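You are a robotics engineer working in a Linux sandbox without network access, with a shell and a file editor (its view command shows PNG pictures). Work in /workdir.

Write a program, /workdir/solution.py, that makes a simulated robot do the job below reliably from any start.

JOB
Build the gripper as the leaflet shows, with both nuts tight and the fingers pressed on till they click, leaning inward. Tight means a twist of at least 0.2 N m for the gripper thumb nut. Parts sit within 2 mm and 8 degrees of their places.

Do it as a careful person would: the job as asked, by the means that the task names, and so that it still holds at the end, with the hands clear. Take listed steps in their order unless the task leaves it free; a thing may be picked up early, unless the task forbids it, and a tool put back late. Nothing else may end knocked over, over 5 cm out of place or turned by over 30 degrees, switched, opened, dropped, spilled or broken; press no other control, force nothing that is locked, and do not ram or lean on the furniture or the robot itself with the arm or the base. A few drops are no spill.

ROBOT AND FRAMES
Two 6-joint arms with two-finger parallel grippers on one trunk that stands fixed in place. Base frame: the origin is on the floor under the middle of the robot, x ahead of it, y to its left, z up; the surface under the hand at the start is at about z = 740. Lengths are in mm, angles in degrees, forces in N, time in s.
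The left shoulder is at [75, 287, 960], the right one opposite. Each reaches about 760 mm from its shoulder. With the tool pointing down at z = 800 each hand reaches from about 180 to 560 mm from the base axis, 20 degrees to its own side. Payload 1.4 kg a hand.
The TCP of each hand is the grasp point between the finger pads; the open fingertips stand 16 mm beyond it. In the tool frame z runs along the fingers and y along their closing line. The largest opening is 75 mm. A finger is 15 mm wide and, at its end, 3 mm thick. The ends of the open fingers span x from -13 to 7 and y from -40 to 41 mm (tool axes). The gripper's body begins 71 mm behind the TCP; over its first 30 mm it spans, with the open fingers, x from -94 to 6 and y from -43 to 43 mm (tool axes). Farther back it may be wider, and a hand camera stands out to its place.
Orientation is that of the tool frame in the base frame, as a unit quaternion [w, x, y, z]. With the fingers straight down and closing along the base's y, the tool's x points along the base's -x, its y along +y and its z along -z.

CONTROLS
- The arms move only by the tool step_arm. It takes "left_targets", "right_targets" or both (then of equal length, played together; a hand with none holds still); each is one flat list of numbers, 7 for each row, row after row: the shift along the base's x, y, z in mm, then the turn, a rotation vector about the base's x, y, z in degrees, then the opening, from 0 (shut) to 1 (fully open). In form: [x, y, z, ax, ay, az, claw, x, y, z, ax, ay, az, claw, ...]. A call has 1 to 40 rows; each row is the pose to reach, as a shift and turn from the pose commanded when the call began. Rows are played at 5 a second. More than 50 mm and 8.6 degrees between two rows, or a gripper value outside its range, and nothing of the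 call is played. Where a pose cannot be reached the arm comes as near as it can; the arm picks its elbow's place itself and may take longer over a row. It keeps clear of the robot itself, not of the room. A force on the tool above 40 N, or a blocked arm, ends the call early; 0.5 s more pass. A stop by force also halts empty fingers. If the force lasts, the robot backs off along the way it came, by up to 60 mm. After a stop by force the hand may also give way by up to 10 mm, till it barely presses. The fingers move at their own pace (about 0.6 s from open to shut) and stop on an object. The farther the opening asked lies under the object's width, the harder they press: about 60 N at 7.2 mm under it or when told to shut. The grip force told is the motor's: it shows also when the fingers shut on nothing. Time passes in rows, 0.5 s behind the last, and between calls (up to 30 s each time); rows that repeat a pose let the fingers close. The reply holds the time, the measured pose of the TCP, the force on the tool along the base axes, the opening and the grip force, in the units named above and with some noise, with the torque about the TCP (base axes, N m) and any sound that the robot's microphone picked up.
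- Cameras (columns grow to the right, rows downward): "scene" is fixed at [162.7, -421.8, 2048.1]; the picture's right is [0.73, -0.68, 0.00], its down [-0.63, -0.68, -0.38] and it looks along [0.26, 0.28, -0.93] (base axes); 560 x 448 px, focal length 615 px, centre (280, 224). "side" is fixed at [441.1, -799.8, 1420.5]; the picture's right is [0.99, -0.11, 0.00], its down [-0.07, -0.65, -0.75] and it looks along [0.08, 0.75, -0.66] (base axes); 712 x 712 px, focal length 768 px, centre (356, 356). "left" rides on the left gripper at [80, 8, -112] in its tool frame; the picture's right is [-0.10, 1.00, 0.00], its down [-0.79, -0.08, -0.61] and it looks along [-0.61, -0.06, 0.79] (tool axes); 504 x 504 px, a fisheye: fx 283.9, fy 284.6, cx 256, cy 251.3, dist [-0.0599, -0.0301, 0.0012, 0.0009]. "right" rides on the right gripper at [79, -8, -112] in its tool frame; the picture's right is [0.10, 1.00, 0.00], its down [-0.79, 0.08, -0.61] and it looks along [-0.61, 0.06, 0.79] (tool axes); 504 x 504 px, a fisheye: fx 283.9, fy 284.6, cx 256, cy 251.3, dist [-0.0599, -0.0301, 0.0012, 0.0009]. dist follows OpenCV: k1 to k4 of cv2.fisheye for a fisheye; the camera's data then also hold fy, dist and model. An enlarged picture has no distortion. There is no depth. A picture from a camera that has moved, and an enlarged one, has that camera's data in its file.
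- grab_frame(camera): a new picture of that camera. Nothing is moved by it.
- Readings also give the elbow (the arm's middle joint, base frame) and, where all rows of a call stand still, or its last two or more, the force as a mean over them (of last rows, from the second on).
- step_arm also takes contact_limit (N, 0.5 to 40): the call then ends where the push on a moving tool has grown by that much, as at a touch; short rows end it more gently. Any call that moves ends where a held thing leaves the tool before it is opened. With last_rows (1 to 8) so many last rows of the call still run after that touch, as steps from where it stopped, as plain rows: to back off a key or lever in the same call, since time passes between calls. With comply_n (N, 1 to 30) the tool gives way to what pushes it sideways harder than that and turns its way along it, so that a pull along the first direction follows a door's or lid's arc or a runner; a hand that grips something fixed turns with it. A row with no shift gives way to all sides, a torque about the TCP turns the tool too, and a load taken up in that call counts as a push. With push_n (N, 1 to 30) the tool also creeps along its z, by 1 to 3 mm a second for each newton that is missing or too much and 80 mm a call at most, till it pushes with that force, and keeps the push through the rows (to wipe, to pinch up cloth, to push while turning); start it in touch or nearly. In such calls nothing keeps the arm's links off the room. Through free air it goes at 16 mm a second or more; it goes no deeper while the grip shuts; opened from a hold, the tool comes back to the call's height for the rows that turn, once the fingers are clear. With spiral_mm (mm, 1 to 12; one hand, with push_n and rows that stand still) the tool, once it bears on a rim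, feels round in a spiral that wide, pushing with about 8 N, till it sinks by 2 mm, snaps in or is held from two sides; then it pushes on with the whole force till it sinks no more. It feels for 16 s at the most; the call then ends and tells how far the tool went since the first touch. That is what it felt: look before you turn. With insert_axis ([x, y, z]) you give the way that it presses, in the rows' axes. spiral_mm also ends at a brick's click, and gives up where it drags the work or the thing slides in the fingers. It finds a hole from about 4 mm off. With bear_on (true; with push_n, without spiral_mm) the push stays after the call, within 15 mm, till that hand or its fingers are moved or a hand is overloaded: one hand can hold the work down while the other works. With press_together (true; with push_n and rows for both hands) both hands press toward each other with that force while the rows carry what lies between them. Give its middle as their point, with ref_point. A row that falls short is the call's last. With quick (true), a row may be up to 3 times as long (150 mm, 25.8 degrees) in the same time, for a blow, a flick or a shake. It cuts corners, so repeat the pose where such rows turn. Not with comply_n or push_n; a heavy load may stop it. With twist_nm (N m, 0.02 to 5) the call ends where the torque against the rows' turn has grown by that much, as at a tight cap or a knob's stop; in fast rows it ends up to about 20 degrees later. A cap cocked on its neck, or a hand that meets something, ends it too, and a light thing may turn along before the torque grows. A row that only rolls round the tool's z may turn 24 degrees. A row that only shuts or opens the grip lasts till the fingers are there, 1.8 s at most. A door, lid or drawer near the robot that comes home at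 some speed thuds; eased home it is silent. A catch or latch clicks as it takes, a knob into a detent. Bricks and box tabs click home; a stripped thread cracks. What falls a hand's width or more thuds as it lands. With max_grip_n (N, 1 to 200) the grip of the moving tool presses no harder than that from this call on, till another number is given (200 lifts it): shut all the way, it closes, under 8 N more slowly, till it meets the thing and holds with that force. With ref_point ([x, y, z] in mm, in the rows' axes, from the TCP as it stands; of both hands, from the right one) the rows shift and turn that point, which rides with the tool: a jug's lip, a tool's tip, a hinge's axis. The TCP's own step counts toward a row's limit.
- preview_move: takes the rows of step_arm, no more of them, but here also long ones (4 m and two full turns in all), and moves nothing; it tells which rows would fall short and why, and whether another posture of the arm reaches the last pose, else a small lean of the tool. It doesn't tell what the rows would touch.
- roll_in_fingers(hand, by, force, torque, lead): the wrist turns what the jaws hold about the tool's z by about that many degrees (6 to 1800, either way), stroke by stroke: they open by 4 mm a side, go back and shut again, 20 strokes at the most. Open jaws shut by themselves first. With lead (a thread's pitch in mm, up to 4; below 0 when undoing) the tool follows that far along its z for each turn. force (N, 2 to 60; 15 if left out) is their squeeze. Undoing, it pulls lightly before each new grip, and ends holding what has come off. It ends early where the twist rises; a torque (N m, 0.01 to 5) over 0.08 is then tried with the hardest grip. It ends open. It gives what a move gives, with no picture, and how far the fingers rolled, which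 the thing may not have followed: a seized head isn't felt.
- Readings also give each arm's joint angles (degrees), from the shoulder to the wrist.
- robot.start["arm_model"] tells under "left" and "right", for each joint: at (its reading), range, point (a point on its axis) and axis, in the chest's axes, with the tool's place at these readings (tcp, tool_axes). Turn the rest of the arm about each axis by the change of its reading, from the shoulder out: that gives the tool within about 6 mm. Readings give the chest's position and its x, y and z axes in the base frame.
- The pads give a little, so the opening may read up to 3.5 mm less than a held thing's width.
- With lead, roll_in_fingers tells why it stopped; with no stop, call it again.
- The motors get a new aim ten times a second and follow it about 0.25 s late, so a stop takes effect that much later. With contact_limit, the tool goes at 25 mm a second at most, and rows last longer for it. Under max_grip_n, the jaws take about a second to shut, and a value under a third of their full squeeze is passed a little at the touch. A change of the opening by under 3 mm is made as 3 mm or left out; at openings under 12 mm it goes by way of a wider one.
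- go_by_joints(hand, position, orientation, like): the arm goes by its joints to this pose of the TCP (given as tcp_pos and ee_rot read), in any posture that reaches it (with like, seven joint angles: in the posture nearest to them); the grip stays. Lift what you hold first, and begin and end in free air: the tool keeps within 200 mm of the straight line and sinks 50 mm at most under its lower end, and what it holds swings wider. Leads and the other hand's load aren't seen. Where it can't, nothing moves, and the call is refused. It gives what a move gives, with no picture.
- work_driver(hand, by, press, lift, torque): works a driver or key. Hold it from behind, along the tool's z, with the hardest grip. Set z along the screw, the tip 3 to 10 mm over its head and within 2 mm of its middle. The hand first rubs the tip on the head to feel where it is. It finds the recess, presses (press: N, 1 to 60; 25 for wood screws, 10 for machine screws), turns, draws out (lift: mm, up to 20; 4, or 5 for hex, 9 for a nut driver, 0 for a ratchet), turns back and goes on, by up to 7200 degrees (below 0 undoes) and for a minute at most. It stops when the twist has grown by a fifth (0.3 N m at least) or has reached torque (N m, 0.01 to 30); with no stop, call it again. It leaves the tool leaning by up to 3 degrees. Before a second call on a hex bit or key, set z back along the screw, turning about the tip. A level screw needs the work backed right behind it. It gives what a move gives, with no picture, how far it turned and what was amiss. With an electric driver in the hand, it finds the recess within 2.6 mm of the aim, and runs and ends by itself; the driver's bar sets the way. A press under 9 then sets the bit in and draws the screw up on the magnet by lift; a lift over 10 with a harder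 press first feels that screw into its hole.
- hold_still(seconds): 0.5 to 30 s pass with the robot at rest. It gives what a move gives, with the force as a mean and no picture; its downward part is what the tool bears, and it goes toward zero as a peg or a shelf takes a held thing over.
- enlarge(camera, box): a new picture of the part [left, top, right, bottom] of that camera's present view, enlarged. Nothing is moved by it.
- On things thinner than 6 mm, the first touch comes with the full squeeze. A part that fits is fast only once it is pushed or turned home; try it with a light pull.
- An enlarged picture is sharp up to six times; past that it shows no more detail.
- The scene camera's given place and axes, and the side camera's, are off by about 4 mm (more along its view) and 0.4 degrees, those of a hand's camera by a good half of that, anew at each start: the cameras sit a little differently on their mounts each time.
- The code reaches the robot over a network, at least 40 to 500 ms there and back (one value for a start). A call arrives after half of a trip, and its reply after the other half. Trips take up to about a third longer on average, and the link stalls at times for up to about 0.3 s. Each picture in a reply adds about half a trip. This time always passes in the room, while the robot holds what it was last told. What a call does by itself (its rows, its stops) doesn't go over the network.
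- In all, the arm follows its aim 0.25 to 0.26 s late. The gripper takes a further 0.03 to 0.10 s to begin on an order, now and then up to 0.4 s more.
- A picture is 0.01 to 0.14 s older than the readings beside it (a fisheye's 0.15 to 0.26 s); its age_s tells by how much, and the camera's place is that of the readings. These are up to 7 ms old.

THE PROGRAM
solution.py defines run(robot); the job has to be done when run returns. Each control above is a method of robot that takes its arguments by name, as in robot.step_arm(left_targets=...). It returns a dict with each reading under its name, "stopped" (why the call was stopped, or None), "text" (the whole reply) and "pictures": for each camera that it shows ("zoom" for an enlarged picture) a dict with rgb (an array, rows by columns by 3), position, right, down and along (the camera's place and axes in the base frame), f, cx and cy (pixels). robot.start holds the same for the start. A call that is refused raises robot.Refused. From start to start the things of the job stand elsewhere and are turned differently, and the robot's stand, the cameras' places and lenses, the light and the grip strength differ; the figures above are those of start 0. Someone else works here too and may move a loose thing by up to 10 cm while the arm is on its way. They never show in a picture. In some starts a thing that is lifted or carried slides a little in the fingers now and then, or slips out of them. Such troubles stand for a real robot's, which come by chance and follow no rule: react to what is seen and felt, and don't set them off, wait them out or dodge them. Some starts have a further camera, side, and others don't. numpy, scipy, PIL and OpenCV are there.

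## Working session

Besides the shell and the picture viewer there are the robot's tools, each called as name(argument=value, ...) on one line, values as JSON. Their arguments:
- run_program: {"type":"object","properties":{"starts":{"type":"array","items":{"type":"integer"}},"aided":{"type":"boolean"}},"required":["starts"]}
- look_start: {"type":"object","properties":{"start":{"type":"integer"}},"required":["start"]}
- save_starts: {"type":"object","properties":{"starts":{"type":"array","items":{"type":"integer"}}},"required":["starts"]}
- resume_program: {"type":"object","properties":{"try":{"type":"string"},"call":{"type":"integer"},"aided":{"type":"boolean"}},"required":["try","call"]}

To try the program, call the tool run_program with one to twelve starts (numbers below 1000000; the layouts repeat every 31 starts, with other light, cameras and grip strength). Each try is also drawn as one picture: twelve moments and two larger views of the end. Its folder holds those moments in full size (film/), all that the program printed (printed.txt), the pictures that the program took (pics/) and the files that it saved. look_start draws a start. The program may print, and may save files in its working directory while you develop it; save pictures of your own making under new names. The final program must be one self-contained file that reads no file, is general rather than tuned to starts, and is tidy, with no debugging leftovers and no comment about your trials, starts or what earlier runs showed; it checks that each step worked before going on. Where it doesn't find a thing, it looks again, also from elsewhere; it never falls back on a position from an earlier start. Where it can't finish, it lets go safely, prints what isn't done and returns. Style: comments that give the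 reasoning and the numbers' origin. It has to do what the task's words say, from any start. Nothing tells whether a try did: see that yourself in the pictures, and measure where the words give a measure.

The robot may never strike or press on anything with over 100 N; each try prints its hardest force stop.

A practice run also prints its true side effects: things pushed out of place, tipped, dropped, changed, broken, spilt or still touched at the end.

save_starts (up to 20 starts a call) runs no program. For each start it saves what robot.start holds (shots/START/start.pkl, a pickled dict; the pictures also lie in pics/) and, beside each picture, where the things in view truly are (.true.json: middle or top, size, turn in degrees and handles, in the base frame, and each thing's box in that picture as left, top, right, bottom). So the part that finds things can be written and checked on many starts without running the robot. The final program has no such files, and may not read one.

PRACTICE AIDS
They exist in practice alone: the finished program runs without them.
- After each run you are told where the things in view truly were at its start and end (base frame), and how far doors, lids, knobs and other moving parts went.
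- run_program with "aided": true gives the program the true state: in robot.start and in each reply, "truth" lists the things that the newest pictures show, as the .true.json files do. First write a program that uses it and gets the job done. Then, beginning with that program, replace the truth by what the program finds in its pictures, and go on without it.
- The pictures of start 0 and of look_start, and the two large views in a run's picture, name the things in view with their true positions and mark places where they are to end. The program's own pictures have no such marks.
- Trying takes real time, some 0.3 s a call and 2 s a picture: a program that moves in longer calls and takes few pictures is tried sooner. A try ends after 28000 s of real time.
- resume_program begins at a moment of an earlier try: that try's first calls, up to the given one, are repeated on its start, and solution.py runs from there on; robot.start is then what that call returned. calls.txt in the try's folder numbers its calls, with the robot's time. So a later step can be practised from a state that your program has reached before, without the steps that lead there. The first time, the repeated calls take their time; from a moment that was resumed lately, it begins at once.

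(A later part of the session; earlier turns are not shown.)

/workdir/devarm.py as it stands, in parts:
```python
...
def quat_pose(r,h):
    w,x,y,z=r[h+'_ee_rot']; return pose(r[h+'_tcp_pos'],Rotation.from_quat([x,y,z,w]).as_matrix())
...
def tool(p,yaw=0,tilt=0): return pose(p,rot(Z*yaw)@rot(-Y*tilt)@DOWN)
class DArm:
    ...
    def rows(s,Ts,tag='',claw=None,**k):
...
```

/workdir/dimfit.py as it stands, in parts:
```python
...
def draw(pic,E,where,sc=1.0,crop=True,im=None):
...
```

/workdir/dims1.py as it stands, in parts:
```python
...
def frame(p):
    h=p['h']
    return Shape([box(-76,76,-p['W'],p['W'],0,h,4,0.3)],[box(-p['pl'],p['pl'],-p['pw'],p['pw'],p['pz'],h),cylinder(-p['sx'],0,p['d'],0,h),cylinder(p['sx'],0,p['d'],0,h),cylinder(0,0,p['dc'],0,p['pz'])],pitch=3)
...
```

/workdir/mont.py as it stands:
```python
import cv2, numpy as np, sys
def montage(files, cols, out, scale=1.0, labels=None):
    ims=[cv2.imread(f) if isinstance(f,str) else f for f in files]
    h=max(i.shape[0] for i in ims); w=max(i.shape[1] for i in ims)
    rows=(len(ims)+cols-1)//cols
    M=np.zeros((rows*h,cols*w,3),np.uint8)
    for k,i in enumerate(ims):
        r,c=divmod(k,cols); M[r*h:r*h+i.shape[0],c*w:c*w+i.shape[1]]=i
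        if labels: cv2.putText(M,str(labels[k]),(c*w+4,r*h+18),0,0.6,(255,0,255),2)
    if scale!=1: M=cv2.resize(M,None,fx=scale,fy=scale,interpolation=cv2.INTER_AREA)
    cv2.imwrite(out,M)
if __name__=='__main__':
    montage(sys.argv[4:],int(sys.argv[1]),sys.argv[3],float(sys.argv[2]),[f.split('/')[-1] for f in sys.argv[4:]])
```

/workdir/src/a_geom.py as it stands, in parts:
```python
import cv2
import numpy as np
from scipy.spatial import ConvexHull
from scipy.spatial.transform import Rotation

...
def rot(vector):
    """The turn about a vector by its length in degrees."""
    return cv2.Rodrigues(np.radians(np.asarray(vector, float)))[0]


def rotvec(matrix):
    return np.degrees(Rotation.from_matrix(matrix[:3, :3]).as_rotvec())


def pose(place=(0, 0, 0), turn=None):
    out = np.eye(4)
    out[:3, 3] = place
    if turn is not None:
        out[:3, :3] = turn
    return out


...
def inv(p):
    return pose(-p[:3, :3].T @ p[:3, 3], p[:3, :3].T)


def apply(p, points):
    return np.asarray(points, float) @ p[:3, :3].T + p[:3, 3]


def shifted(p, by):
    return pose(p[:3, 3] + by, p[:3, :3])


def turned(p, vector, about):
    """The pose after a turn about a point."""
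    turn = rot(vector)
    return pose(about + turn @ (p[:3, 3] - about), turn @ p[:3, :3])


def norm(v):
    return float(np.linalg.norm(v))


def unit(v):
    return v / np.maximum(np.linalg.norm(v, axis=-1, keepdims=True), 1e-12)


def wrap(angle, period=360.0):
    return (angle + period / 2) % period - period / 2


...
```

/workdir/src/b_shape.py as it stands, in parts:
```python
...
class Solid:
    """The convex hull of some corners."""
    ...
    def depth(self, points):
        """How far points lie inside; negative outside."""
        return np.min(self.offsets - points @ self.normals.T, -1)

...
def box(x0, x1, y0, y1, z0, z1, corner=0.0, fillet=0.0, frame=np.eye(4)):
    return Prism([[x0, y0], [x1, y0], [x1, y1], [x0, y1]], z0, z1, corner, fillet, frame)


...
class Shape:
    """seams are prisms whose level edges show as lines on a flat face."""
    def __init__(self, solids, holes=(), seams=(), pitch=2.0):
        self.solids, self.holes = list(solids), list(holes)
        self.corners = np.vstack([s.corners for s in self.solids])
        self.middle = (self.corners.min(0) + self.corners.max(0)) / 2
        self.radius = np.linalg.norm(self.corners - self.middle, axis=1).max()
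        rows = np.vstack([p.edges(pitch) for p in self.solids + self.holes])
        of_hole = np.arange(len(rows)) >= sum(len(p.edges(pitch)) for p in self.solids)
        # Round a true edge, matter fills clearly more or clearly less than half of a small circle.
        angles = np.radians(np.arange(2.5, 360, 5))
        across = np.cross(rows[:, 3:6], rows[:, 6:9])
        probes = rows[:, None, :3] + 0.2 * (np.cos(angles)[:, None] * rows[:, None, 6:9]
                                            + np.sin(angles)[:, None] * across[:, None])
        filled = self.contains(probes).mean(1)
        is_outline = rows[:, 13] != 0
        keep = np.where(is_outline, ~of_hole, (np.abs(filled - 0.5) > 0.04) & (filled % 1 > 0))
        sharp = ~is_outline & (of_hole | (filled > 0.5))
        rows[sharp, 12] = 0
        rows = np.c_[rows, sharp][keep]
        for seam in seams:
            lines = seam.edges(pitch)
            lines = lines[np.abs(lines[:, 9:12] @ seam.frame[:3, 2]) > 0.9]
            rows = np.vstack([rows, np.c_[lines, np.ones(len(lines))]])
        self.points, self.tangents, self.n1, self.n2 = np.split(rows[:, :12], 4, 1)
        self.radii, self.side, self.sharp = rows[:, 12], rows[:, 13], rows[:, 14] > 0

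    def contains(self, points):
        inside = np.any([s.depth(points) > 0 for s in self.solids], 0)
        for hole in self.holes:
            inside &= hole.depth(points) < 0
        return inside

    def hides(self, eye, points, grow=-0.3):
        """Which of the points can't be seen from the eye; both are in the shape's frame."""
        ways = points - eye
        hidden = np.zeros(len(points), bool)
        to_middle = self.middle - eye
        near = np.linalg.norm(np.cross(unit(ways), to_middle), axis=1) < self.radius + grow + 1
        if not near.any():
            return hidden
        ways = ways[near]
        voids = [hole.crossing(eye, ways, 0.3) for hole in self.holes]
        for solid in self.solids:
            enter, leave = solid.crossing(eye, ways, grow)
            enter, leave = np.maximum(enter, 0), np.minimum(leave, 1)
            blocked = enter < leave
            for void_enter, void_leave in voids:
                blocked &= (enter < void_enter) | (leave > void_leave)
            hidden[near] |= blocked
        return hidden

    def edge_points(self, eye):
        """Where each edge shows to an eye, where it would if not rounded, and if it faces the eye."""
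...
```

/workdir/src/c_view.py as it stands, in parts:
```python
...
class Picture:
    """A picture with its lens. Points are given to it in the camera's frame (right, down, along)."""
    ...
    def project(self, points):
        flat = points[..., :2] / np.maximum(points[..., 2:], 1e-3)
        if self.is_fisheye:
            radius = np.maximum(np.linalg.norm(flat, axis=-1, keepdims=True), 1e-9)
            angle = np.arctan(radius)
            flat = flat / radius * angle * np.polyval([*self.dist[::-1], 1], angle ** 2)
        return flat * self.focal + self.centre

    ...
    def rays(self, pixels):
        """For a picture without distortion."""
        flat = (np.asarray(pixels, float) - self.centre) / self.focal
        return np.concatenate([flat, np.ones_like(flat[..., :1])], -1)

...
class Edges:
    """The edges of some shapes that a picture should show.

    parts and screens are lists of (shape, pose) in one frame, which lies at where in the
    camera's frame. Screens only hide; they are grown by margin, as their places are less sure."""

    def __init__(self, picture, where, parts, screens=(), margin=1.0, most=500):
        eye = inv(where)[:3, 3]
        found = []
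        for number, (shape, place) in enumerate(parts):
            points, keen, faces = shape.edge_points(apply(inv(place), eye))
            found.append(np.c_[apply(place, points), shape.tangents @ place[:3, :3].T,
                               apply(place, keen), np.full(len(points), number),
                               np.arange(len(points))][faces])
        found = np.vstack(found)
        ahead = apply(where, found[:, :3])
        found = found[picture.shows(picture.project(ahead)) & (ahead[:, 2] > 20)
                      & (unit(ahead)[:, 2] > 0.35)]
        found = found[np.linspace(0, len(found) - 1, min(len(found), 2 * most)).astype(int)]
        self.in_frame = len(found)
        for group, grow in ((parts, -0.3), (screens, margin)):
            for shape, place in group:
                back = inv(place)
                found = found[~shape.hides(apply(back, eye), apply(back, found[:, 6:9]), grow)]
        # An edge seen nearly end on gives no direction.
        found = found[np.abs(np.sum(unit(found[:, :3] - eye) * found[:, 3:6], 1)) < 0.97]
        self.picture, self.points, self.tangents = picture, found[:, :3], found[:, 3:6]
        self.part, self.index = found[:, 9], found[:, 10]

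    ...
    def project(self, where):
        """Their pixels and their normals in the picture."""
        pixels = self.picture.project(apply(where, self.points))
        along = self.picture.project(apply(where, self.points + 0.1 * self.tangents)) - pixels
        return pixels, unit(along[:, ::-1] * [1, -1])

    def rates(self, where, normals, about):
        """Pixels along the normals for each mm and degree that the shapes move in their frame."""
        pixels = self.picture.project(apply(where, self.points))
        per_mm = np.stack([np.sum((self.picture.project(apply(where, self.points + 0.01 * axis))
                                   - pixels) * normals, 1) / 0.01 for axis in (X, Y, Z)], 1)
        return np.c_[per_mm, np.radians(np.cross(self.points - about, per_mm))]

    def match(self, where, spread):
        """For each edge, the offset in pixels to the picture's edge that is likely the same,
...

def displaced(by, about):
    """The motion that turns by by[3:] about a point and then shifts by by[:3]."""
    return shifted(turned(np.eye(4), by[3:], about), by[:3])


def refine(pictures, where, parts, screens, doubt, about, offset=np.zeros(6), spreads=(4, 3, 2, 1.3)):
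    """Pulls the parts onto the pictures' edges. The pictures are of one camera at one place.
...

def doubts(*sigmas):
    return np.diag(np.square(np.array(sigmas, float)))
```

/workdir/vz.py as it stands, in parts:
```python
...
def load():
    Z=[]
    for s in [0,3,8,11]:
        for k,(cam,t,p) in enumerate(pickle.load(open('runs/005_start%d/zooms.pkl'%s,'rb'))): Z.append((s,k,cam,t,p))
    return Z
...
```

```bash
cd /workdir && cat > an7.py <<'E'
from devarm import *
import pickle
from mont import montage
pics,st=pickle.load(open('runs/009_start0/log.pkl','rb'))
sel=[p for p in pics if p['tag'][:4] in('side','othe')]
montage([cv2.resize((255*(p['pic']['rgb'][:,:,::-1]/255.)**.7).astype(np.uint8),(504,504),interpolation=cv2.INTER_AREA) for p in sel],3,'pics/m.png')
sel=[p for p in pics if p['tag'][:3]=='own' and p['cam']=='right']
montage([(255*(p['pic']['rgb'][:,:,::-1]/255.)**.7).astype(np.uint8) for p in sel],2,'pics/m2.png')
E
python an7.py
```

```text
(no output)
```

View /workdir/pics/m.png

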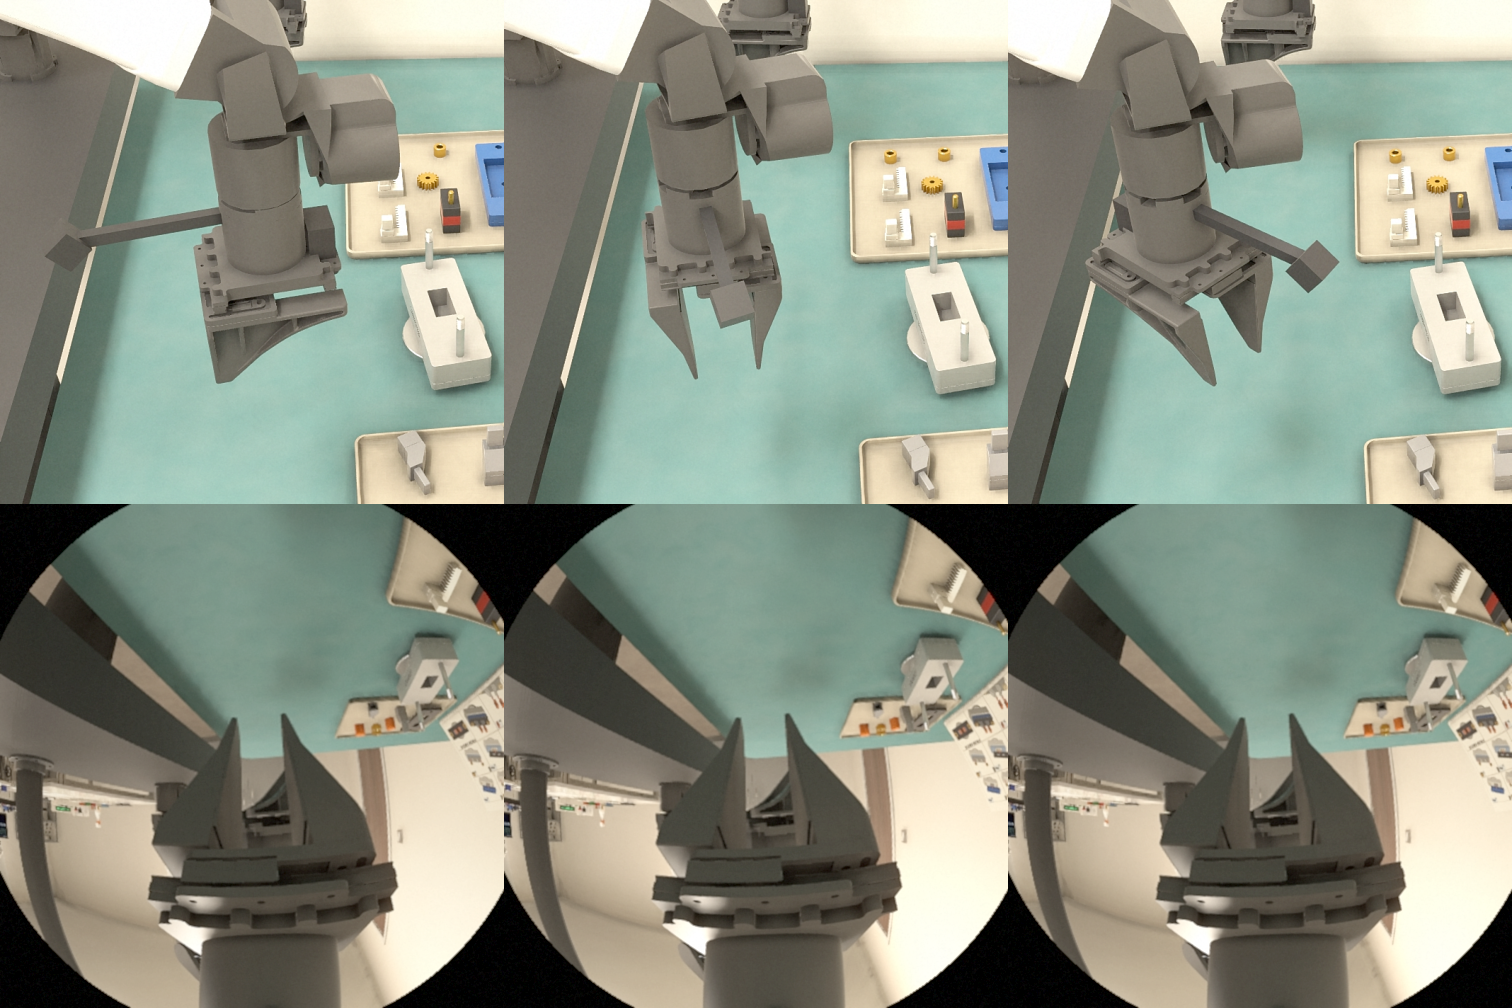

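View /workdir/pics/m2.png

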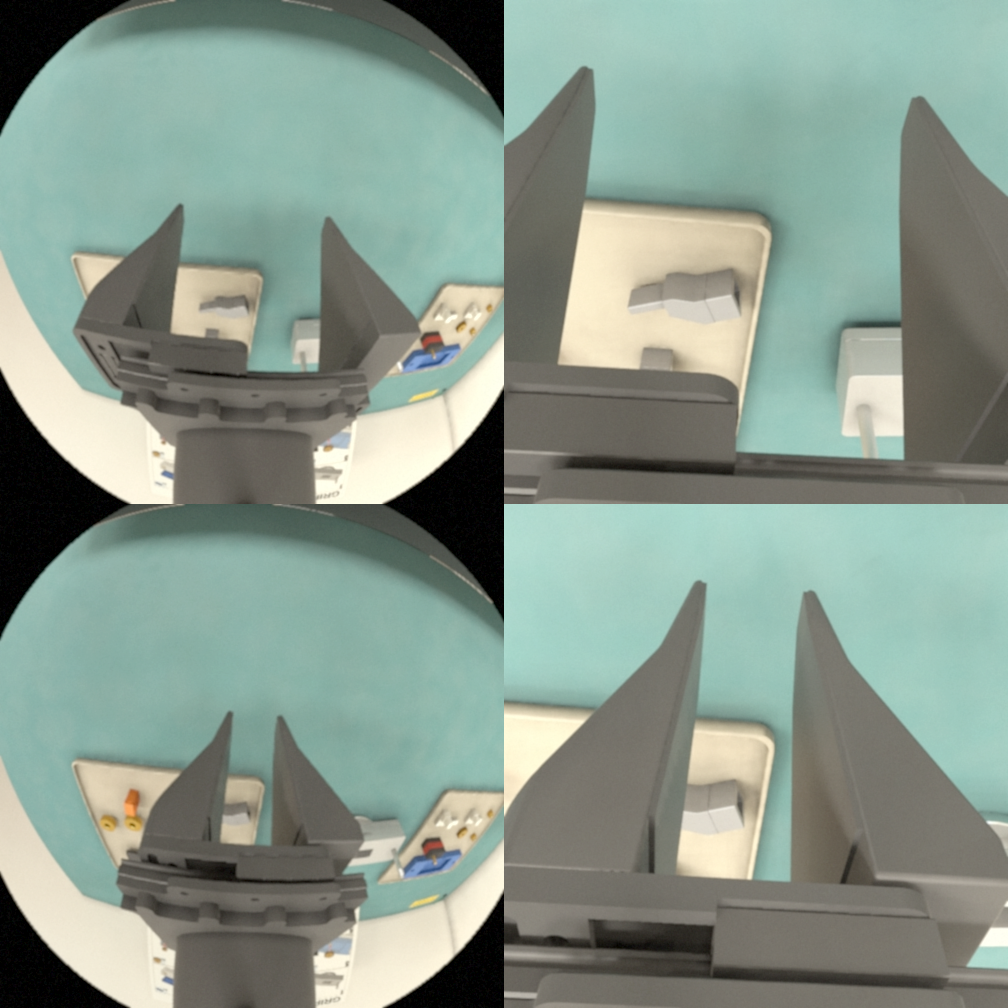

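```bash
cd /workdir && cat > an8.py <<'E'
from devarm import *
import pickle
from mont import montage
def rect(p,T,origin,u,v,ur,vr,sc,gam=.55):
    pic=Picture(p['pic']); U,V=np.meshgrid(np.arange(*ur,1/sc),np.arange(*vr,1/sc))
    P=origin+U[...,None]*u+V[...,None]*v
    px=pic.project(apply(inv(pic.told)@T,P)).astype(np.float32)
    im=cv2.remap((255*(pic.rgb[:,:,::-1]/255.)**gam).astype(np.uint8),px,None,cv2.INTER_CUBIC)
    for a in range(int(np.ceil(ur[0]/10))*10,ur[1],10):
        x=int((a-ur[0])*sc); im[::4,x]=(0,0,255); cv2.putText(im,str(a),(x+2,10),0,.33,(255,0,0))
    for a in range(int(np.ceil(vr[0]/10))*10,vr[1],10):
        y=int((a-vr[0])*sc); im[y,::4]=(0,0,255); cv2.putText(im,str(a),(0,y-2),0,.33,(255,0,0))
    return im
ims=[]
for s in (0,):
    pics,st=pickle.load(open('runs/009_start%d/log.pkl'%s,'rb'))
    for p in pics:
        if p['cam']=='right' and p['tag']=='ownz1':
            T=quat_pose(p['r'],'right'); w=p['r']['right_width']/2; print(w)
            ims+=[rect(p,T,Y*w,X,Z,(-75,20),(-75,25),5),rect(p,T,-Y*w,X,Z,(-75,20),(-75,25),5)]
        if p['cam']=='right' and p['tag']=='own0.3':
            T=quat_pose(p['r'],'right'); print(p['r']['right_width'])
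            ims+=[rect(p,T,X*6,Y,Z,(-48,48),(-75,25),5)]
montage(ims,3,'pics/m.png')
E
python an8.py
```

```text
Traceback (most recent call last):
  File "/workdir/an8.py", line 19, in <module>
    T=quat_pose(p['r'],'right'); w=p['r']['right_width']/2; print(w)
  File "/workdir/devarm.py", line 4, in quat_pose
    w,x,y,z=r[h+'_ee_rot']; return pose(r[h+'_tcp_pos'],Rotation.from_quat([x,y,z,w]).as_matrix())
            ~^^^^^^^^^^^^^
KeyError: 'right_ee_rot'
```

View /workdir/pics/m.png

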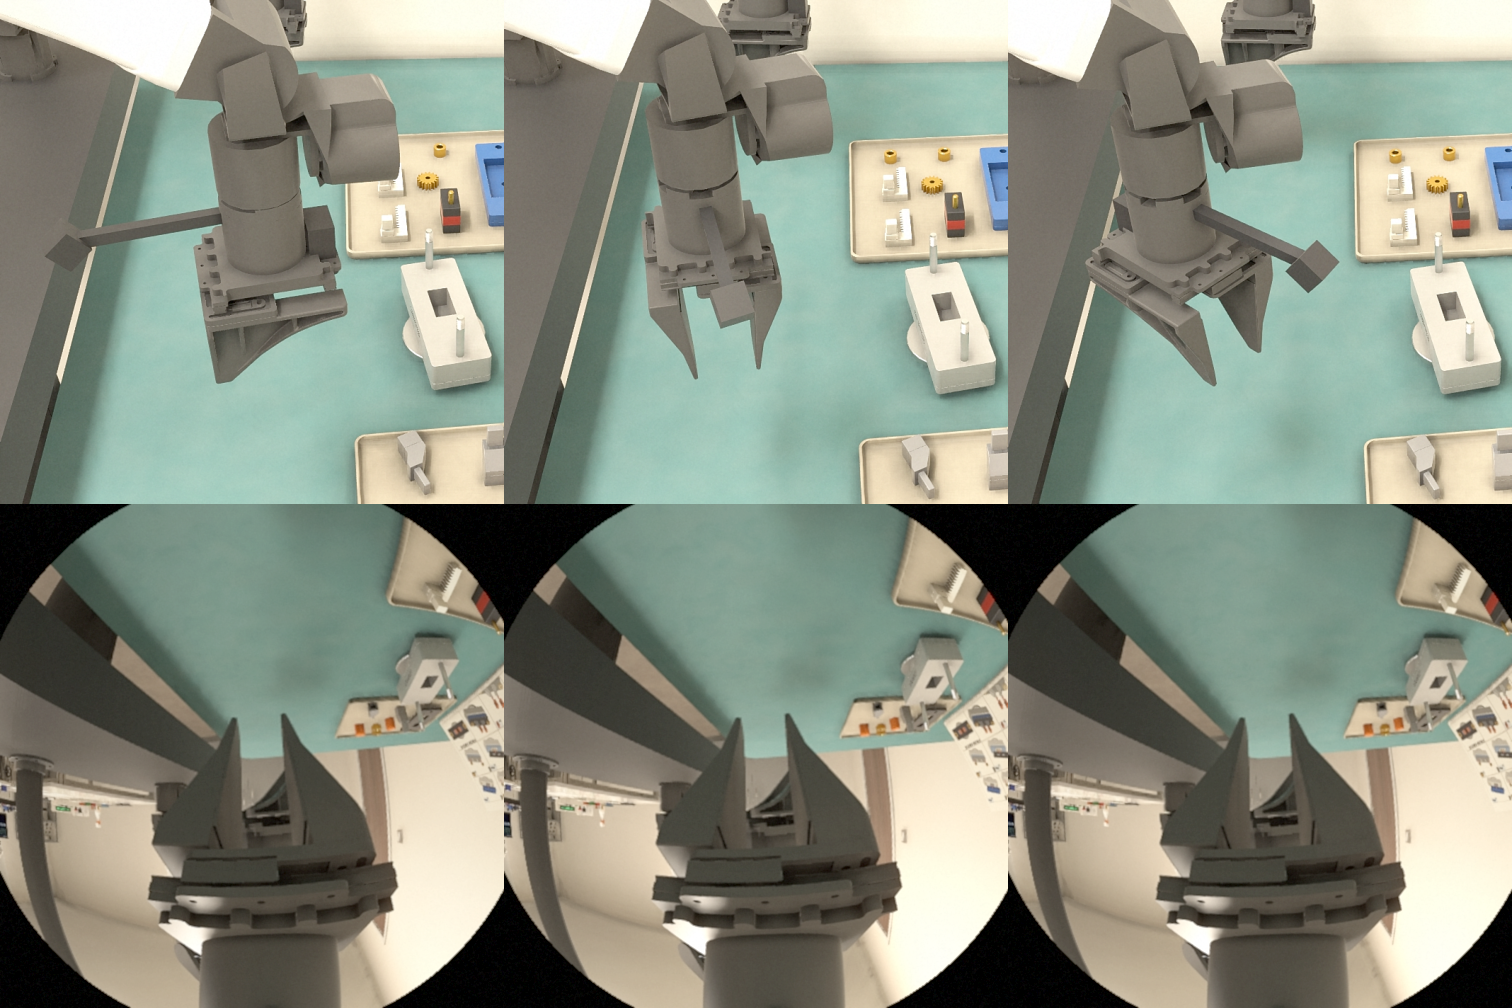

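```bash
cd /workdir && sed -i "s/T=quat_pose(p\['r'\],'right'); w=p\['r'\]\['right_width'\]\/2; print(w)/T=Picture(p['pic']).told@inv(M); w=37.5; print(p['r'])/; s/T=quat_pose(p\['r'\],'right'); print(p\['r'\]\['right_width'\])/T=Picture(p['pic']).told@inv(M)/; s/    for p in pics:/    M=inv(quat_pose(st,'right'))@Picture(st['pictures']['right']).told; print(M)\n    for p in pics:/" an8.py && python an8.py
```

```text
[[ 9.44055796e-02 -7.87951060e-01 -6.08457652e-01  7.86854582e+01]
 [ 9.95533557e-01  7.51646910e-02  5.71244761e-02 -7.34274732e+00]
 [ 7.23239893e-04 -6.11132880e-01  7.91527688e-01 -1.12013627e+02]
 [ 0.00000000e+00  0.00000000e+00  0.00000000e+00  1.00000000e+00]]
{'stopped': None, 'text': '2.17 times; it has an f, cx and cy of its own', '2.17 times; it has an f, cx and cy of its own': ''}
```

View /workdir/pics/m.png

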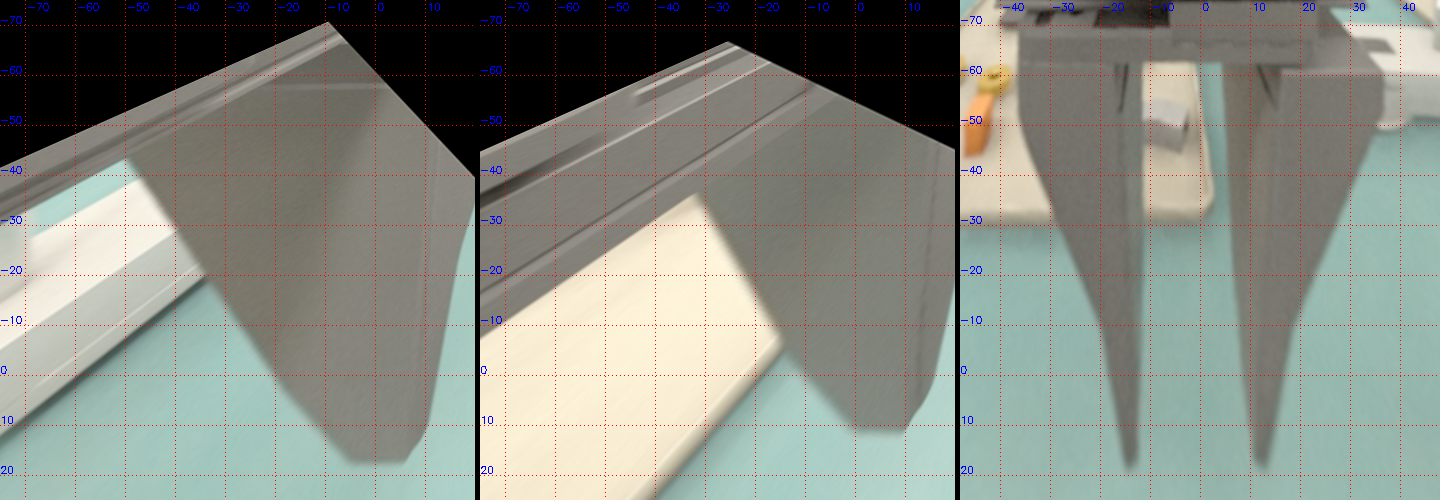

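```bash
cd /workdir && cat > an9.py <<'E'
from devarm import *
from dimfit import draw
import pickle
from mont import montage
np.set_printoptions(precision=2,suppress=True,linewidth=170)
def jaw(p,sg):
    def ring(z,x0,x1,t): return [[x,sg*y,z] for x in(x0,x1) for y in(0,t)]
    tm=p['t0']+(p['t1']-p['t0'])*(16-p['zc'])/(16-p['z1']); xm=p['xa']+(p['xk']-p['xa'])*(16-p['zc'])/(16-p['z1'])
    A=Solid(ring(16,p['xa'],p['xb'],p['t0'])+ring(p['zc'],xm,p['xf'],tm)+ring(p['z1'],p['xk'],p['xf'],p['t1']))
    B=Solid(ring(p['z1'],p['xk'],p['xf'],p['t1'])+ring(-50,p['xk2'],p['xf'],p['t2']))
    sh=Shape([A,B],pitch=1.5)
    return sh
PALM=Shape([box(-94,10,-62,62,-250,-48)],pitch=50)
p=dict(xa=-6,xb=4.5,zc=10,xf=7,t0=2.5,t1=7,z1=-10,xk=-25,xk2=-52,t2=23); p0=dict(p); free=list(p)
cams=[]
for s in (0,11,38,5):
    pics,st=pickle.load(open('runs/009_start%d/log.pkl'%s,'rb'))
    for h in('left','right'):
        M=inv(quat_pose(st,h))@Picture(st['pictures'][h]).told
        cams.append(dict(M=inv(M),off=np.zeros(6),views=[(Picture(q['pic']),37.5*float(q['tag'].lstrip('ownz'))) for q in pics if q['cam']==h and q['tag'][:3]=='own']))
        print(s,h,M[:3,3],rotvec(M))
ab=np.array([80,0,-112.]); sig=np.array([2.5,2.5,2.5,.25,.25,.25])
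def parts(shs,w): return [(shs[0],pose(Y*w)),(shs[1],pose(-Y*w))]
for sp in (9,7,5,4,3,3,2,2,1.5,1.5,1.2,1.2,1,1):
    shs=[jaw(p,1),jaw(p,-1)]; alt=[]
    for k in free:
        for d in(1e-3,-1e-3):
            q=dict(p); q[k]+=d; a=[jaw(q,1),jaw(q,-1)]
            if all(len(x.points)==len(y.points) for x,y in zip(a,shs)): break
        else: a=None
        alt.append((a,d))
    n=6*len(cams)+len(free); H=np.zeros((n,n)); g=np.zeros(n); qual=[]
    for i,c in enumerate(cams):
        where=c['M']@displaced(c['off'],ab); eye=inv(where)[:3,3]
        for pic,w in c['views']:
            s_=sp*(1 if not pic.is_fisheye else .6); s_=max(s_,1)
            E=Edges(pic,where,parts(shs,w),[(PALM,np.eye(4))],most=2000); off,wt,best,nor=E.match(where,s_)
            J=np.zeros((len(E),n)); J[:,6*i:6*i+6]=E.rates(where,nor,ab); px,_=E.project(where); idx=E.index.astype(int)
            for k,(a,d) in enumerate(alt):
                if a is None: continue
                P=np.zeros((len(E),3))
                for m,(sh,pl) in enumerate(parts(a,w)): sel=E.part==m; P[sel]=apply(pl,sh.edge_points(apply(inv(pl),eye))[0][idx[sel]])
                J[:,6*len(cams)+k]=np.sum((pic.project(apply(where,P))-px)*nor,1)/d
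            wt=wt*(best>.35); H+=J.T@(J*wt[:,None])/s_**2; g+=J.T@(off*wt)/s_**2; qual.append(best.mean())
        H[6*i:6*i+6,6*i:6*i+6]+=np.diag(1/sig**2); g[6*i:6*i+6]-=c['off']/sig**2
    for k,nm in enumerate(free): H[6*len(cams)+k,6*len(cams)+k]+=1/9; g[6*len(cams)+k]-=(p[nm]-p0[nm])/9
    d=np.linalg.solve(H,g)*1.2
    for i,c in enumerate(cams): c['off']+=d[6*i:6*i+6]
    for k,nm in enumerate(free): p[nm]+=d[6*len(cams)+k]
print({k:round(float(v),2) for k,v in p.items()},np.array(qual)); print(np.array([c['off'] for c in cams]))
shs=[jaw(p,1),jaw(p,-1)]; ims=[]
for c in cams[1:2]:
    where=c['M']@displaced(c['off'],ab)
    for pic,w in c['views'][1::2]: ims.append(draw(pic,Edges(pic,where,parts(shs,w),[(PALM,np.eye(4))],most=2000),where,1.4,False))
montage(ims,2,'pics/m.png')
E
python an9.py
```

```text
0 left [  79.23    7.87 -111.19] [-28.35 -31.51  91.79]
0 right [  78.69   -7.34 -112.01] [-30.45 -27.76  81.27]
11 left [  79.57    7.51 -110.67] [-28.48 -31.32  91.8 ]
11 right [  78.75   -7.83 -111.25] [-30.59 -27.71  81.1 ]
38 left [  79.37    7.66 -110.99] [-28.37 -31.23  91.73]
38 right [  79.6    -8.67 -111.76] [-30.52 -27.59  81.02]
5 left [  79.14    8.2  -110.87] [-28.33 -31.45  91.81]
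5 right [  80.2    -6.84 -111.64] [-30.52 -27.89  81.17]
{'xa': -5.79, 'xb': 5.03, 'zc': 15.5, 'xf': 6.28, 't0': 2.65, 't1': 7.37, 'z1': -10.64, 'xk': -26.29, 'xk2': -51.66, 't2': 23.64} [0.55 0.45 0.57 0.44 0.56 0.43 0.55 0.37 0.58 0.48 0.54 0.42 0.6  0.49 0.56 0.34 0.58 0.46 0.48 0.33 0.61 0.49 0.61 0.44 0.15 0.12 0.14 0.12 0.62 0.5  0.5  0.27]
[[ 0.69  1.87 -0.94 -0.1   0.17  0.15]
 [ 1.69  0.57 -1.13  0.3   0.06  0.54]
 [ 1.4  -0.18  1.48 -0.08  0.09 -0.02]
 [-2.25  1.7  -0.08  0.07 -0.42  0.21]
 [-0.19  0.38 -0.56 -0.14  0.1  -0.2 ]
 [-0.04  1.73 -0.33  0.05  0.07  0.05]
 [-0.98  1.23 -3.02  0.16 -0.1   0.  ]
 [-0.97  0.93  1.51  0.   -0.23  0.13]]
```

View /workdir/pics/m.png

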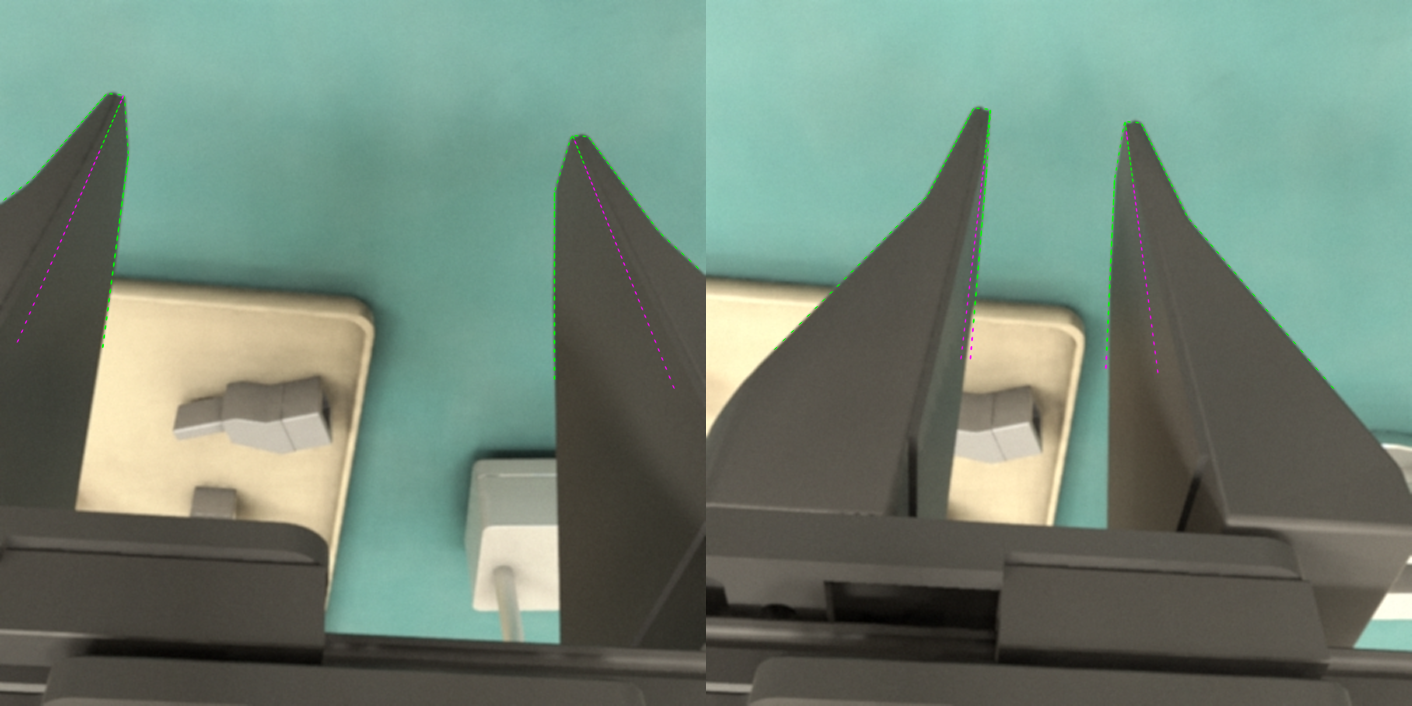

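```bash
cd /workdir && cat rect_leaf.py && python - <<'E'
import re
p='src/a_geom.py'; s=open(p).read()
s=s.replace("import numpy as np\nfrom scipy.spatial import ConvexHull","import numpy as np\nfrom scipy.linalg import block_diag\nfrom scipy.spatial import ConvexHull")
s=s.rstrip('\n')+'''


def displaced(by, about=np.zeros(3)):
    """The motion that turns by by[3:] about a point and then shifts by by[:3]."""
    turn = rot(by[3:])
    return pose(by[:3] + about - turn @ about, turn)


def carried(p):
    """Maps a small displacement of the frame p, in its own axes, to the outer frame's."""
    out = np.zeros((6, 6))
    out[:3, :3] = out[3:, 3:] = p[:3, :3]
    out[:3, 3:] = np.radians(np.cross(p[:3, 3], p[:3, :3].T)).T
    return out


def doubts(*sigmas):
    """The covariance of independent errors."""
    return np.diag(np.square(np.array(sigmas, float)))


'''
open(p,'w').write(s)
p='src/c_view.py'; s=open(p).read()
s=s.replace('''def displaced(by, about):
    """The motion that turns by by[3:] about a point and then shifts by by[:3]."""
    return shifted(turned(np.eye(4), by[3:], about), by[:3])


''','')
s=s[:s.index('def doubts(')]
s=s.replace('''    parts and screens are lists of (shape, pose) in one frame, which lies at where in the
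    camera's frame. Screens only hide; they are grown by margin, as their places are less sure."""''',
'''    parts is a list of (shape, pose) in one frame, which lies at where in the camera's frame.
    screens, in the camera's frame, only hide; they are grown by margin, being less sure."""''')
s=s.replace('''        for group, grow in ((parts, -0.3), (screens, margin)):
            for shape, place in group:
                back = inv(place)
                found = found[~shape.hides(apply(back, eye), apply(back, found[:, 6:9]), grow)]
''','''        for group, frame, grow in ((parts, np.eye(4), -0.3), (screens, where, margin)):
            for shape, place in group:
                back = inv(place) @ frame
                found = found[~shape.hides(apply(back, eye), apply(back, found[:, 6:9]), grow)]
''')
open(p,'w').write(s)

p='src/b_shape.py'; s=open(p).read()
s=s.replace('''        self.radii, self.side, self.sharp = rows[:, 12], rows[:, 13], rows[:, 14] > 0
''','''        self.radii, self.side, self.sharp = rows[:, 12], rows[:, 13], rows[:, 14] > 0
        self.skin = self.points[self.side == 0]
        # A hole's walls are those of its faces that have matter behind them.
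        self.walls = []
        for hole in self.holes:
            middle = hole.corners.mean(0)
            behind = middle + hole.normals * (hole.offsets - hole.normals @ middle + 0.2)[:, None]
            is_wall = self.contains(behind)
            self.walls.append((hole.normals[is_wall], hole.offsets[is_wall]))
''')
s=s.replace('''    def hides(self, eye''','''    def distance(self, points):
        """How far points lie outside, at least; negative inside."""
        outside = np.min([-s.depth(points) for s in self.solids], 0)
        for normals, offsets in self.walls:
            outside = np.maximum(outside, np.min(offsets - points @ normals.T, -1))
        return outside

    def hides(self, eye''')
s=s.rstrip('\n')+'''


def clearance(these, those, enough=10.0):
    """The least gap between two lists of (shape, pose), or enough if it is wider."""
    least = enough
    for a, at_a in these:
        for b, at_b in those:
            b_in_a = inv(at_a) @ at_b
            if norm(apply(b_in_a, b.middle) - a.middle) > a.radius + b.radius + least:
                continue
            for one, other, place in ((a, b, b_in_a), (b, a, inv(b_in_a))):
                points = apply(place, other.skin)
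                points = points[np.all(np.abs(points - one.middle) < one.half + least, 1)]
                if len(points):
                    least = min(least, one.distance(points).min())
    return least


'''
s=s.replace('''        self.radius = np.linalg''','''        self.half = np.ptp(self.corners, axis=0) / 2
        self.radius = np.linalg''')
open(p,'w').write(s)

p='src/d_parts.py'; s=open(p).read()
s=s.rstrip('\n')+'''

# The robot's hand in its tool frame, measured the same way.
MOST_OPENING = 75.0
JAW_END = 16.0       # the jaws end this far beyond the TCP
PAD_X = -1.0         # the middle of their ends


def jaw(side, sections, pitch):
    """Sections are (z, back x, front x, thickness); the pad lies in y = 0."""
    rings = [[[x, side * y, z] for x in (back, front) for y in (0, thick)]
             for z, back, front, thick in sections]
    return Shape([Solid(a + b) for a, b in zip(rings, rings[1:])], pitch=pitch)


JAW_SECTIONS = [(JAW_END, -5.8, 5.4, 2.65), (-10.6, -26.3, 6.3, 7.4), (-50, -51.7, 6.3, 23.6)]
JAWS = {side: jaw(side, JAW_SECTIONS, 2) for side in (-1, 1)}
JAW_ROOTS = {side: jaw(side, [(-44, -48, 7, 21), (-58, -94, 7, 25), (-71, -94, 7, 25)], 12)
             for side in (-1, 1)}
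PALM = Shape([box(-94, 8, -50, 50, -105, -62), box(-94, -10, -34, 34, -200, -105)], pitch=12)
CAMERA_ARM = Shape([box(70, 104, -24, 24, -137, -102), box(-10, 70, -12, 12, -138, -112)], pitch=12)


def hand_shapes(tool, opening):
    """The hand as a list of (shape, pose)."""
    jaws = [(shapes[side], tool @ pose(Y * side * opening / 2))
            for shapes in (JAWS, JAW_ROOTS) for side in (-1, 1)]
    return jaws + [(PALM, tool), (CAMERA_ARM, tool)]


'''
open(p,'w').write(s)
E
cat > src/e_kin.py <<'E'
from d_parts import *
# ---------------------------------------------------------------------------------------------
# The arm's kinematics as its motors read it, from robot.start["arm_model"]
# ---------------------------------------------------------------------------------------------
JOINTS = [0, 1, 3, 4, 5, 6]      # the third of the seven listed joints is fixed


class Chain:
    """Base yaw, three parallel pitch joints, a wrist swing and a roll."""

    def __init__(self, start, hand):
        model = start["arm_model"][hand]
        chest = np.array(start["chest position"], float).round()
        self.at = np.array(model["at"], float)[JOINTS]
        self.limits = np.array(model["range"], float)[JOINTS]
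        self.points = np.array(model["point"], float)[JOINTS] + chest
        self.axes = unit(np.array(model["axis"], float)[JOINTS])
        turn = Rotation.from_matrix(np.array(model["tool_axes"]).T).as_matrix()
        self.tool = pose(model["tcp"] + chest, turn)
        self.shoulder = np.r_[self.points[0, :2], self.points[1, 2]]
        self.wrist = self.points[5] + self.axes[5] * (self.axes[5] @ (self.points[4] - self.points[5]))

    def links(self, q, flaws=np.zeros((7, 6))):
        """The poses of the six links (on their joints, with the base's axes at the start) and of
        the tool. flaws displaces each of them."""
        motion, out = np.eye(4), []
        for j in range(6):
            turn = rot(flaws[j, 3:]) @ rot(self.axes[j] * (q[j] - self.at[j]))
            out.append(motion @ pose(self.points[j] + flaws[j, :3]))
            motion = out[-1] @ pose(-turn @ self.points[j], turn)
        return out + [motion @ self.tool @ displaced(flaws[6])]

    def forward(self, q):
        return self.links(q)[-1]

    def jacobian(self, links, at):
        """How the frame at moves, in its own axes, for each degree of a joint."""
        back = inv(at)
        return np.stack([carried(back @ link)[:, 3:] @ axis
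                         for link, axis in zip(links, self.axes)], 1)

    def inverse(self, tools):
        """For one tool pose or many: the joint angles, with the elbow up, and how far the elbow
        is bent (0 where the pose is out of reach)."""
        up, pitch, swing, roll = self.axes[[0, 1, 4, 5]]
        motion = tools @ inv(self.tool)
        wrist = motion[..., :3, :3] @ self.wrist + motion[..., :3, 3] - self.shoulder
        ahead = np.cross(pitch, Z)
        heading = np.arctan2(wrist[..., 1], wrist[..., 0])
        ahead_now = np.stack([np.cos(heading), np.sin(heading), 0 * heading], -1)
        roll_now = motion[..., :3, :3] @ roll
        aside = np.sum(roll_now * np.cross(Z, ahead_now), -1)
        swung = (np.arcsin(np.clip(aside, -1, 1)) - np.arcsin(roll @ pitch)) \
            * np.sign(np.cross(swing, roll) @ pitch)

        # In the arm's plane, points are complex numbers and a pitch is a factor of length 1.
        def in_plane(v, ahead=ahead):
            return np.sum(v * ahead, -1) - 1j * v[..., 2]

        upper, elbow, lower = (in_plane(p - self.shoulder) for p in self.points[1:4])
        pitched = in_plane(roll_now, ahead_now) / in_plane(roll)
        pitched = pitched / np.maximum(np.abs(pitched), 1e-9)
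        span = in_plane(wrist, ahead_now) - pitched * in_plane(self.wrist - self.points[3]) - upper
        a, b = elbow - upper, lower - elbow
        bend = np.arccos(np.clip((np.abs(span) ** 2 - abs(a) ** 2 - abs(b) ** 2)
                                 / (2 * abs(a * b)), -1, 1))
        at_elbow = bend - np.angle(b / a)
        at_shoulder = np.angle(span / (a + b * np.exp(1j * at_elbow)))
        swing_now = pitched * in_plane(swing)
        swing_now = swing_now.real[..., None] * ahead_now - swing_now.imag[..., None] * Z
        rolled = motion[..., :3, :3] @ swing
        changes = [(heading - np.arctan2(ahead[1], ahead[0])) * up[2], at_shoulder, at_elbow,
                   np.angle(pitched) - at_shoulder - at_elbow, swung,
                   np.arctan2(np.sum(np.cross(swing_now, rolled) * roll_now, -1),
                              np.sum(swing_now * rolled, -1))]
        middle = self.limits.mean(1)
        return wrap(self.at + np.degrees(np.stack(changes, -1)) - middle) + middle, np.degrees(bend)


E
cat > t1.py <<'E'
import sys; sys.path.insert(0,'src')
from e_kin import *
import pickle,time
np.set_printoptions(precision=2,suppress=True,linewidth=170)
rng=np.random.default_rng(0)
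for s in (0,7):
  st=pickle.load(open('shots/%d/start.pkl'%s,'rb'))
  for h in('left','right'):
    ch=Chain(st,h)
    Q=rng.uniform([-40,-20,25,-80,20,-115],[80,80,140,80,160,115],(200,6)); T=np.array([ch.forward(q) for q in Q])
    q,b=ch.inverse(T); e=np.abs(q-Q); print(np.median(e,0),np.percentile(e,90,axis=0),(b-Q[:,2]).mean(), ch.inverse(T[0])[0]-Q[0])
t=time.time(); [ch.forward(Q[0]) for _ in range(1000)]; print(time.time()-t); t=time.time(); [ch.inverse(T[0]) for _ in range(1000)]; print(time.time()-t)
T=np.tile(T,(500,1,1)); t=time.time(); ch.inverse(T); print(time.time()-t)
E
python t1.py
```

```text
import cv2, numpy as np, json
# merge the zooms in one rectified picture
d='runs/001_start0/pics/'
base=json.load(open(d+'001_zoom.json'))
def K(j): return np.array([[j['f'],0,j['cx']],[0,j['f'],j['cy']],[0,0,1]])
src=np.float32([[234,12],[544,261],[375,435],[122,207]])
W,H=1800,1300
Hh=cv2.getPerspectiveTransform(src,np.float32([[0,0],[W,0],[W,H],[0,H]]))
out=cv2.warpPerspective(cv2.imread(d+'001_zoom.png'),Hh,(W,H),flags=cv2.INTER_CUBIC)
for i in range(2,8):
    j=json.load(open(d+'%03d_zoom.json'%i)); im=cv2.imread(d+'%03d_zoom.png'%i)
    M=Hh@K(base)@np.linalg.inv(K(j))
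    w=cv2.warpPerspective(im,M,(W,H),flags=cv2.INTER_CUBIC); m=cv2.warpPerspective(np.ones(im.shape[:2],np.uint8)*255,M,(W,H))
    m=cv2.erode(m,np.ones((9,9)))>250
    out[m]=w[m]
cv2.imwrite('pics/leaflet.png',out)
[0.   0.   0.01 0.   0.   0.01] [0.01 0.01 0.02 0.02 0.01 0.01] -13.741702392813146 [-0.01 -0.01  0.03 -0.01  0.01  0.01]
[0. 0. 0. 0. 0. 0.] [0.01 0.   0.01 0.01 0.01 0.01] -13.666575944617858 [ 0. -0.  0. -0.  0.  0.]
[0. 0. 0. 0. 0. 0.] [0.   0.   0.   0.01 0.   0.01] -13.770749955280776 [ 0.  0. -0.  0.  0. -0.]
[0. 0. 0. 0. 0. 0.] [0.01 0.   0.01 0.01 0.01 0.01] -13.749165814819907 [ 0.01 -0.    0.01  0.    0.   -0.01]
0.1110527515411377
0.14887475967407227
0.04560065269470215
```

```bash
cd /workdir && cat > t2.py <<'E'
import sys; sys.path.insert(0,'src')
from e_kin import *
import pickle,json
from mont import montage
np.set_printoptions(precision=1,suppress=True,linewidth=170)
st=pickle.load(open('shots/0/start.pkl','rb')); side=Picture(st['pictures']['side'])
def ray(p,px): return p.told[:3,3],p.told[:3,:3]@p.rays(np.array(px,float))
for px in ((483,327),(586,590)):
    o,d=ray(side,px); print(o+d*(740-o[2])/d[2])
j=json.load(open('runs/001_start0/pics/001_zoom.json')); j['rgb']=np.zeros((448,560,3)); z=Picture(j)
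for a,b in(((630,149),(234,12)),((483,327),(122,207)),((586,590),(375,435))):
    (o1,d1),(o2,d2)=ray(side,a),ray(z,b); t=np.linalg.lstsq(np.c_[d1,-d2],o2-o1,rcond=None)[0]; print(o1+t[0]*d1,o2+t[1]*d2)
ims=[]
for s in (1,2,4,6,9,13,17,20,23,26,28,30):
    st=pickle.load(open('shots/%d/start.pkl'%s,'rb')); p=Picture(st['pictures']['side'])
    U,V=np.meshgrid(np.arange(600,-600,-3.),np.arange(850,50,-3.)); P=np.stack([V,U,0*U+740],-1)
    im=cv2.remap(p.rgb[:,:,::-1],p.project(apply(inv(p.told),P)).astype(np.float32),None,cv2.INTER_LINEAR)
    for x in(690,430,200): im[(850-x)//3,::3]=(0,0,255)
    ims.append(im)
montage(ims,4,'pics/m.png')
E
python t2.py
```

```text
[713.1  14.1 740. ]
[ 717.  -405.4  740. ]
[ 863.2   12.8 1001.6] [ 867.8   11.8 1004.2]
[711.6   9.4 743.9] [716.5   9.6 746. ]
[ 714.  -409.5  747.2] [ 719.2 -409.3  749.4]
```

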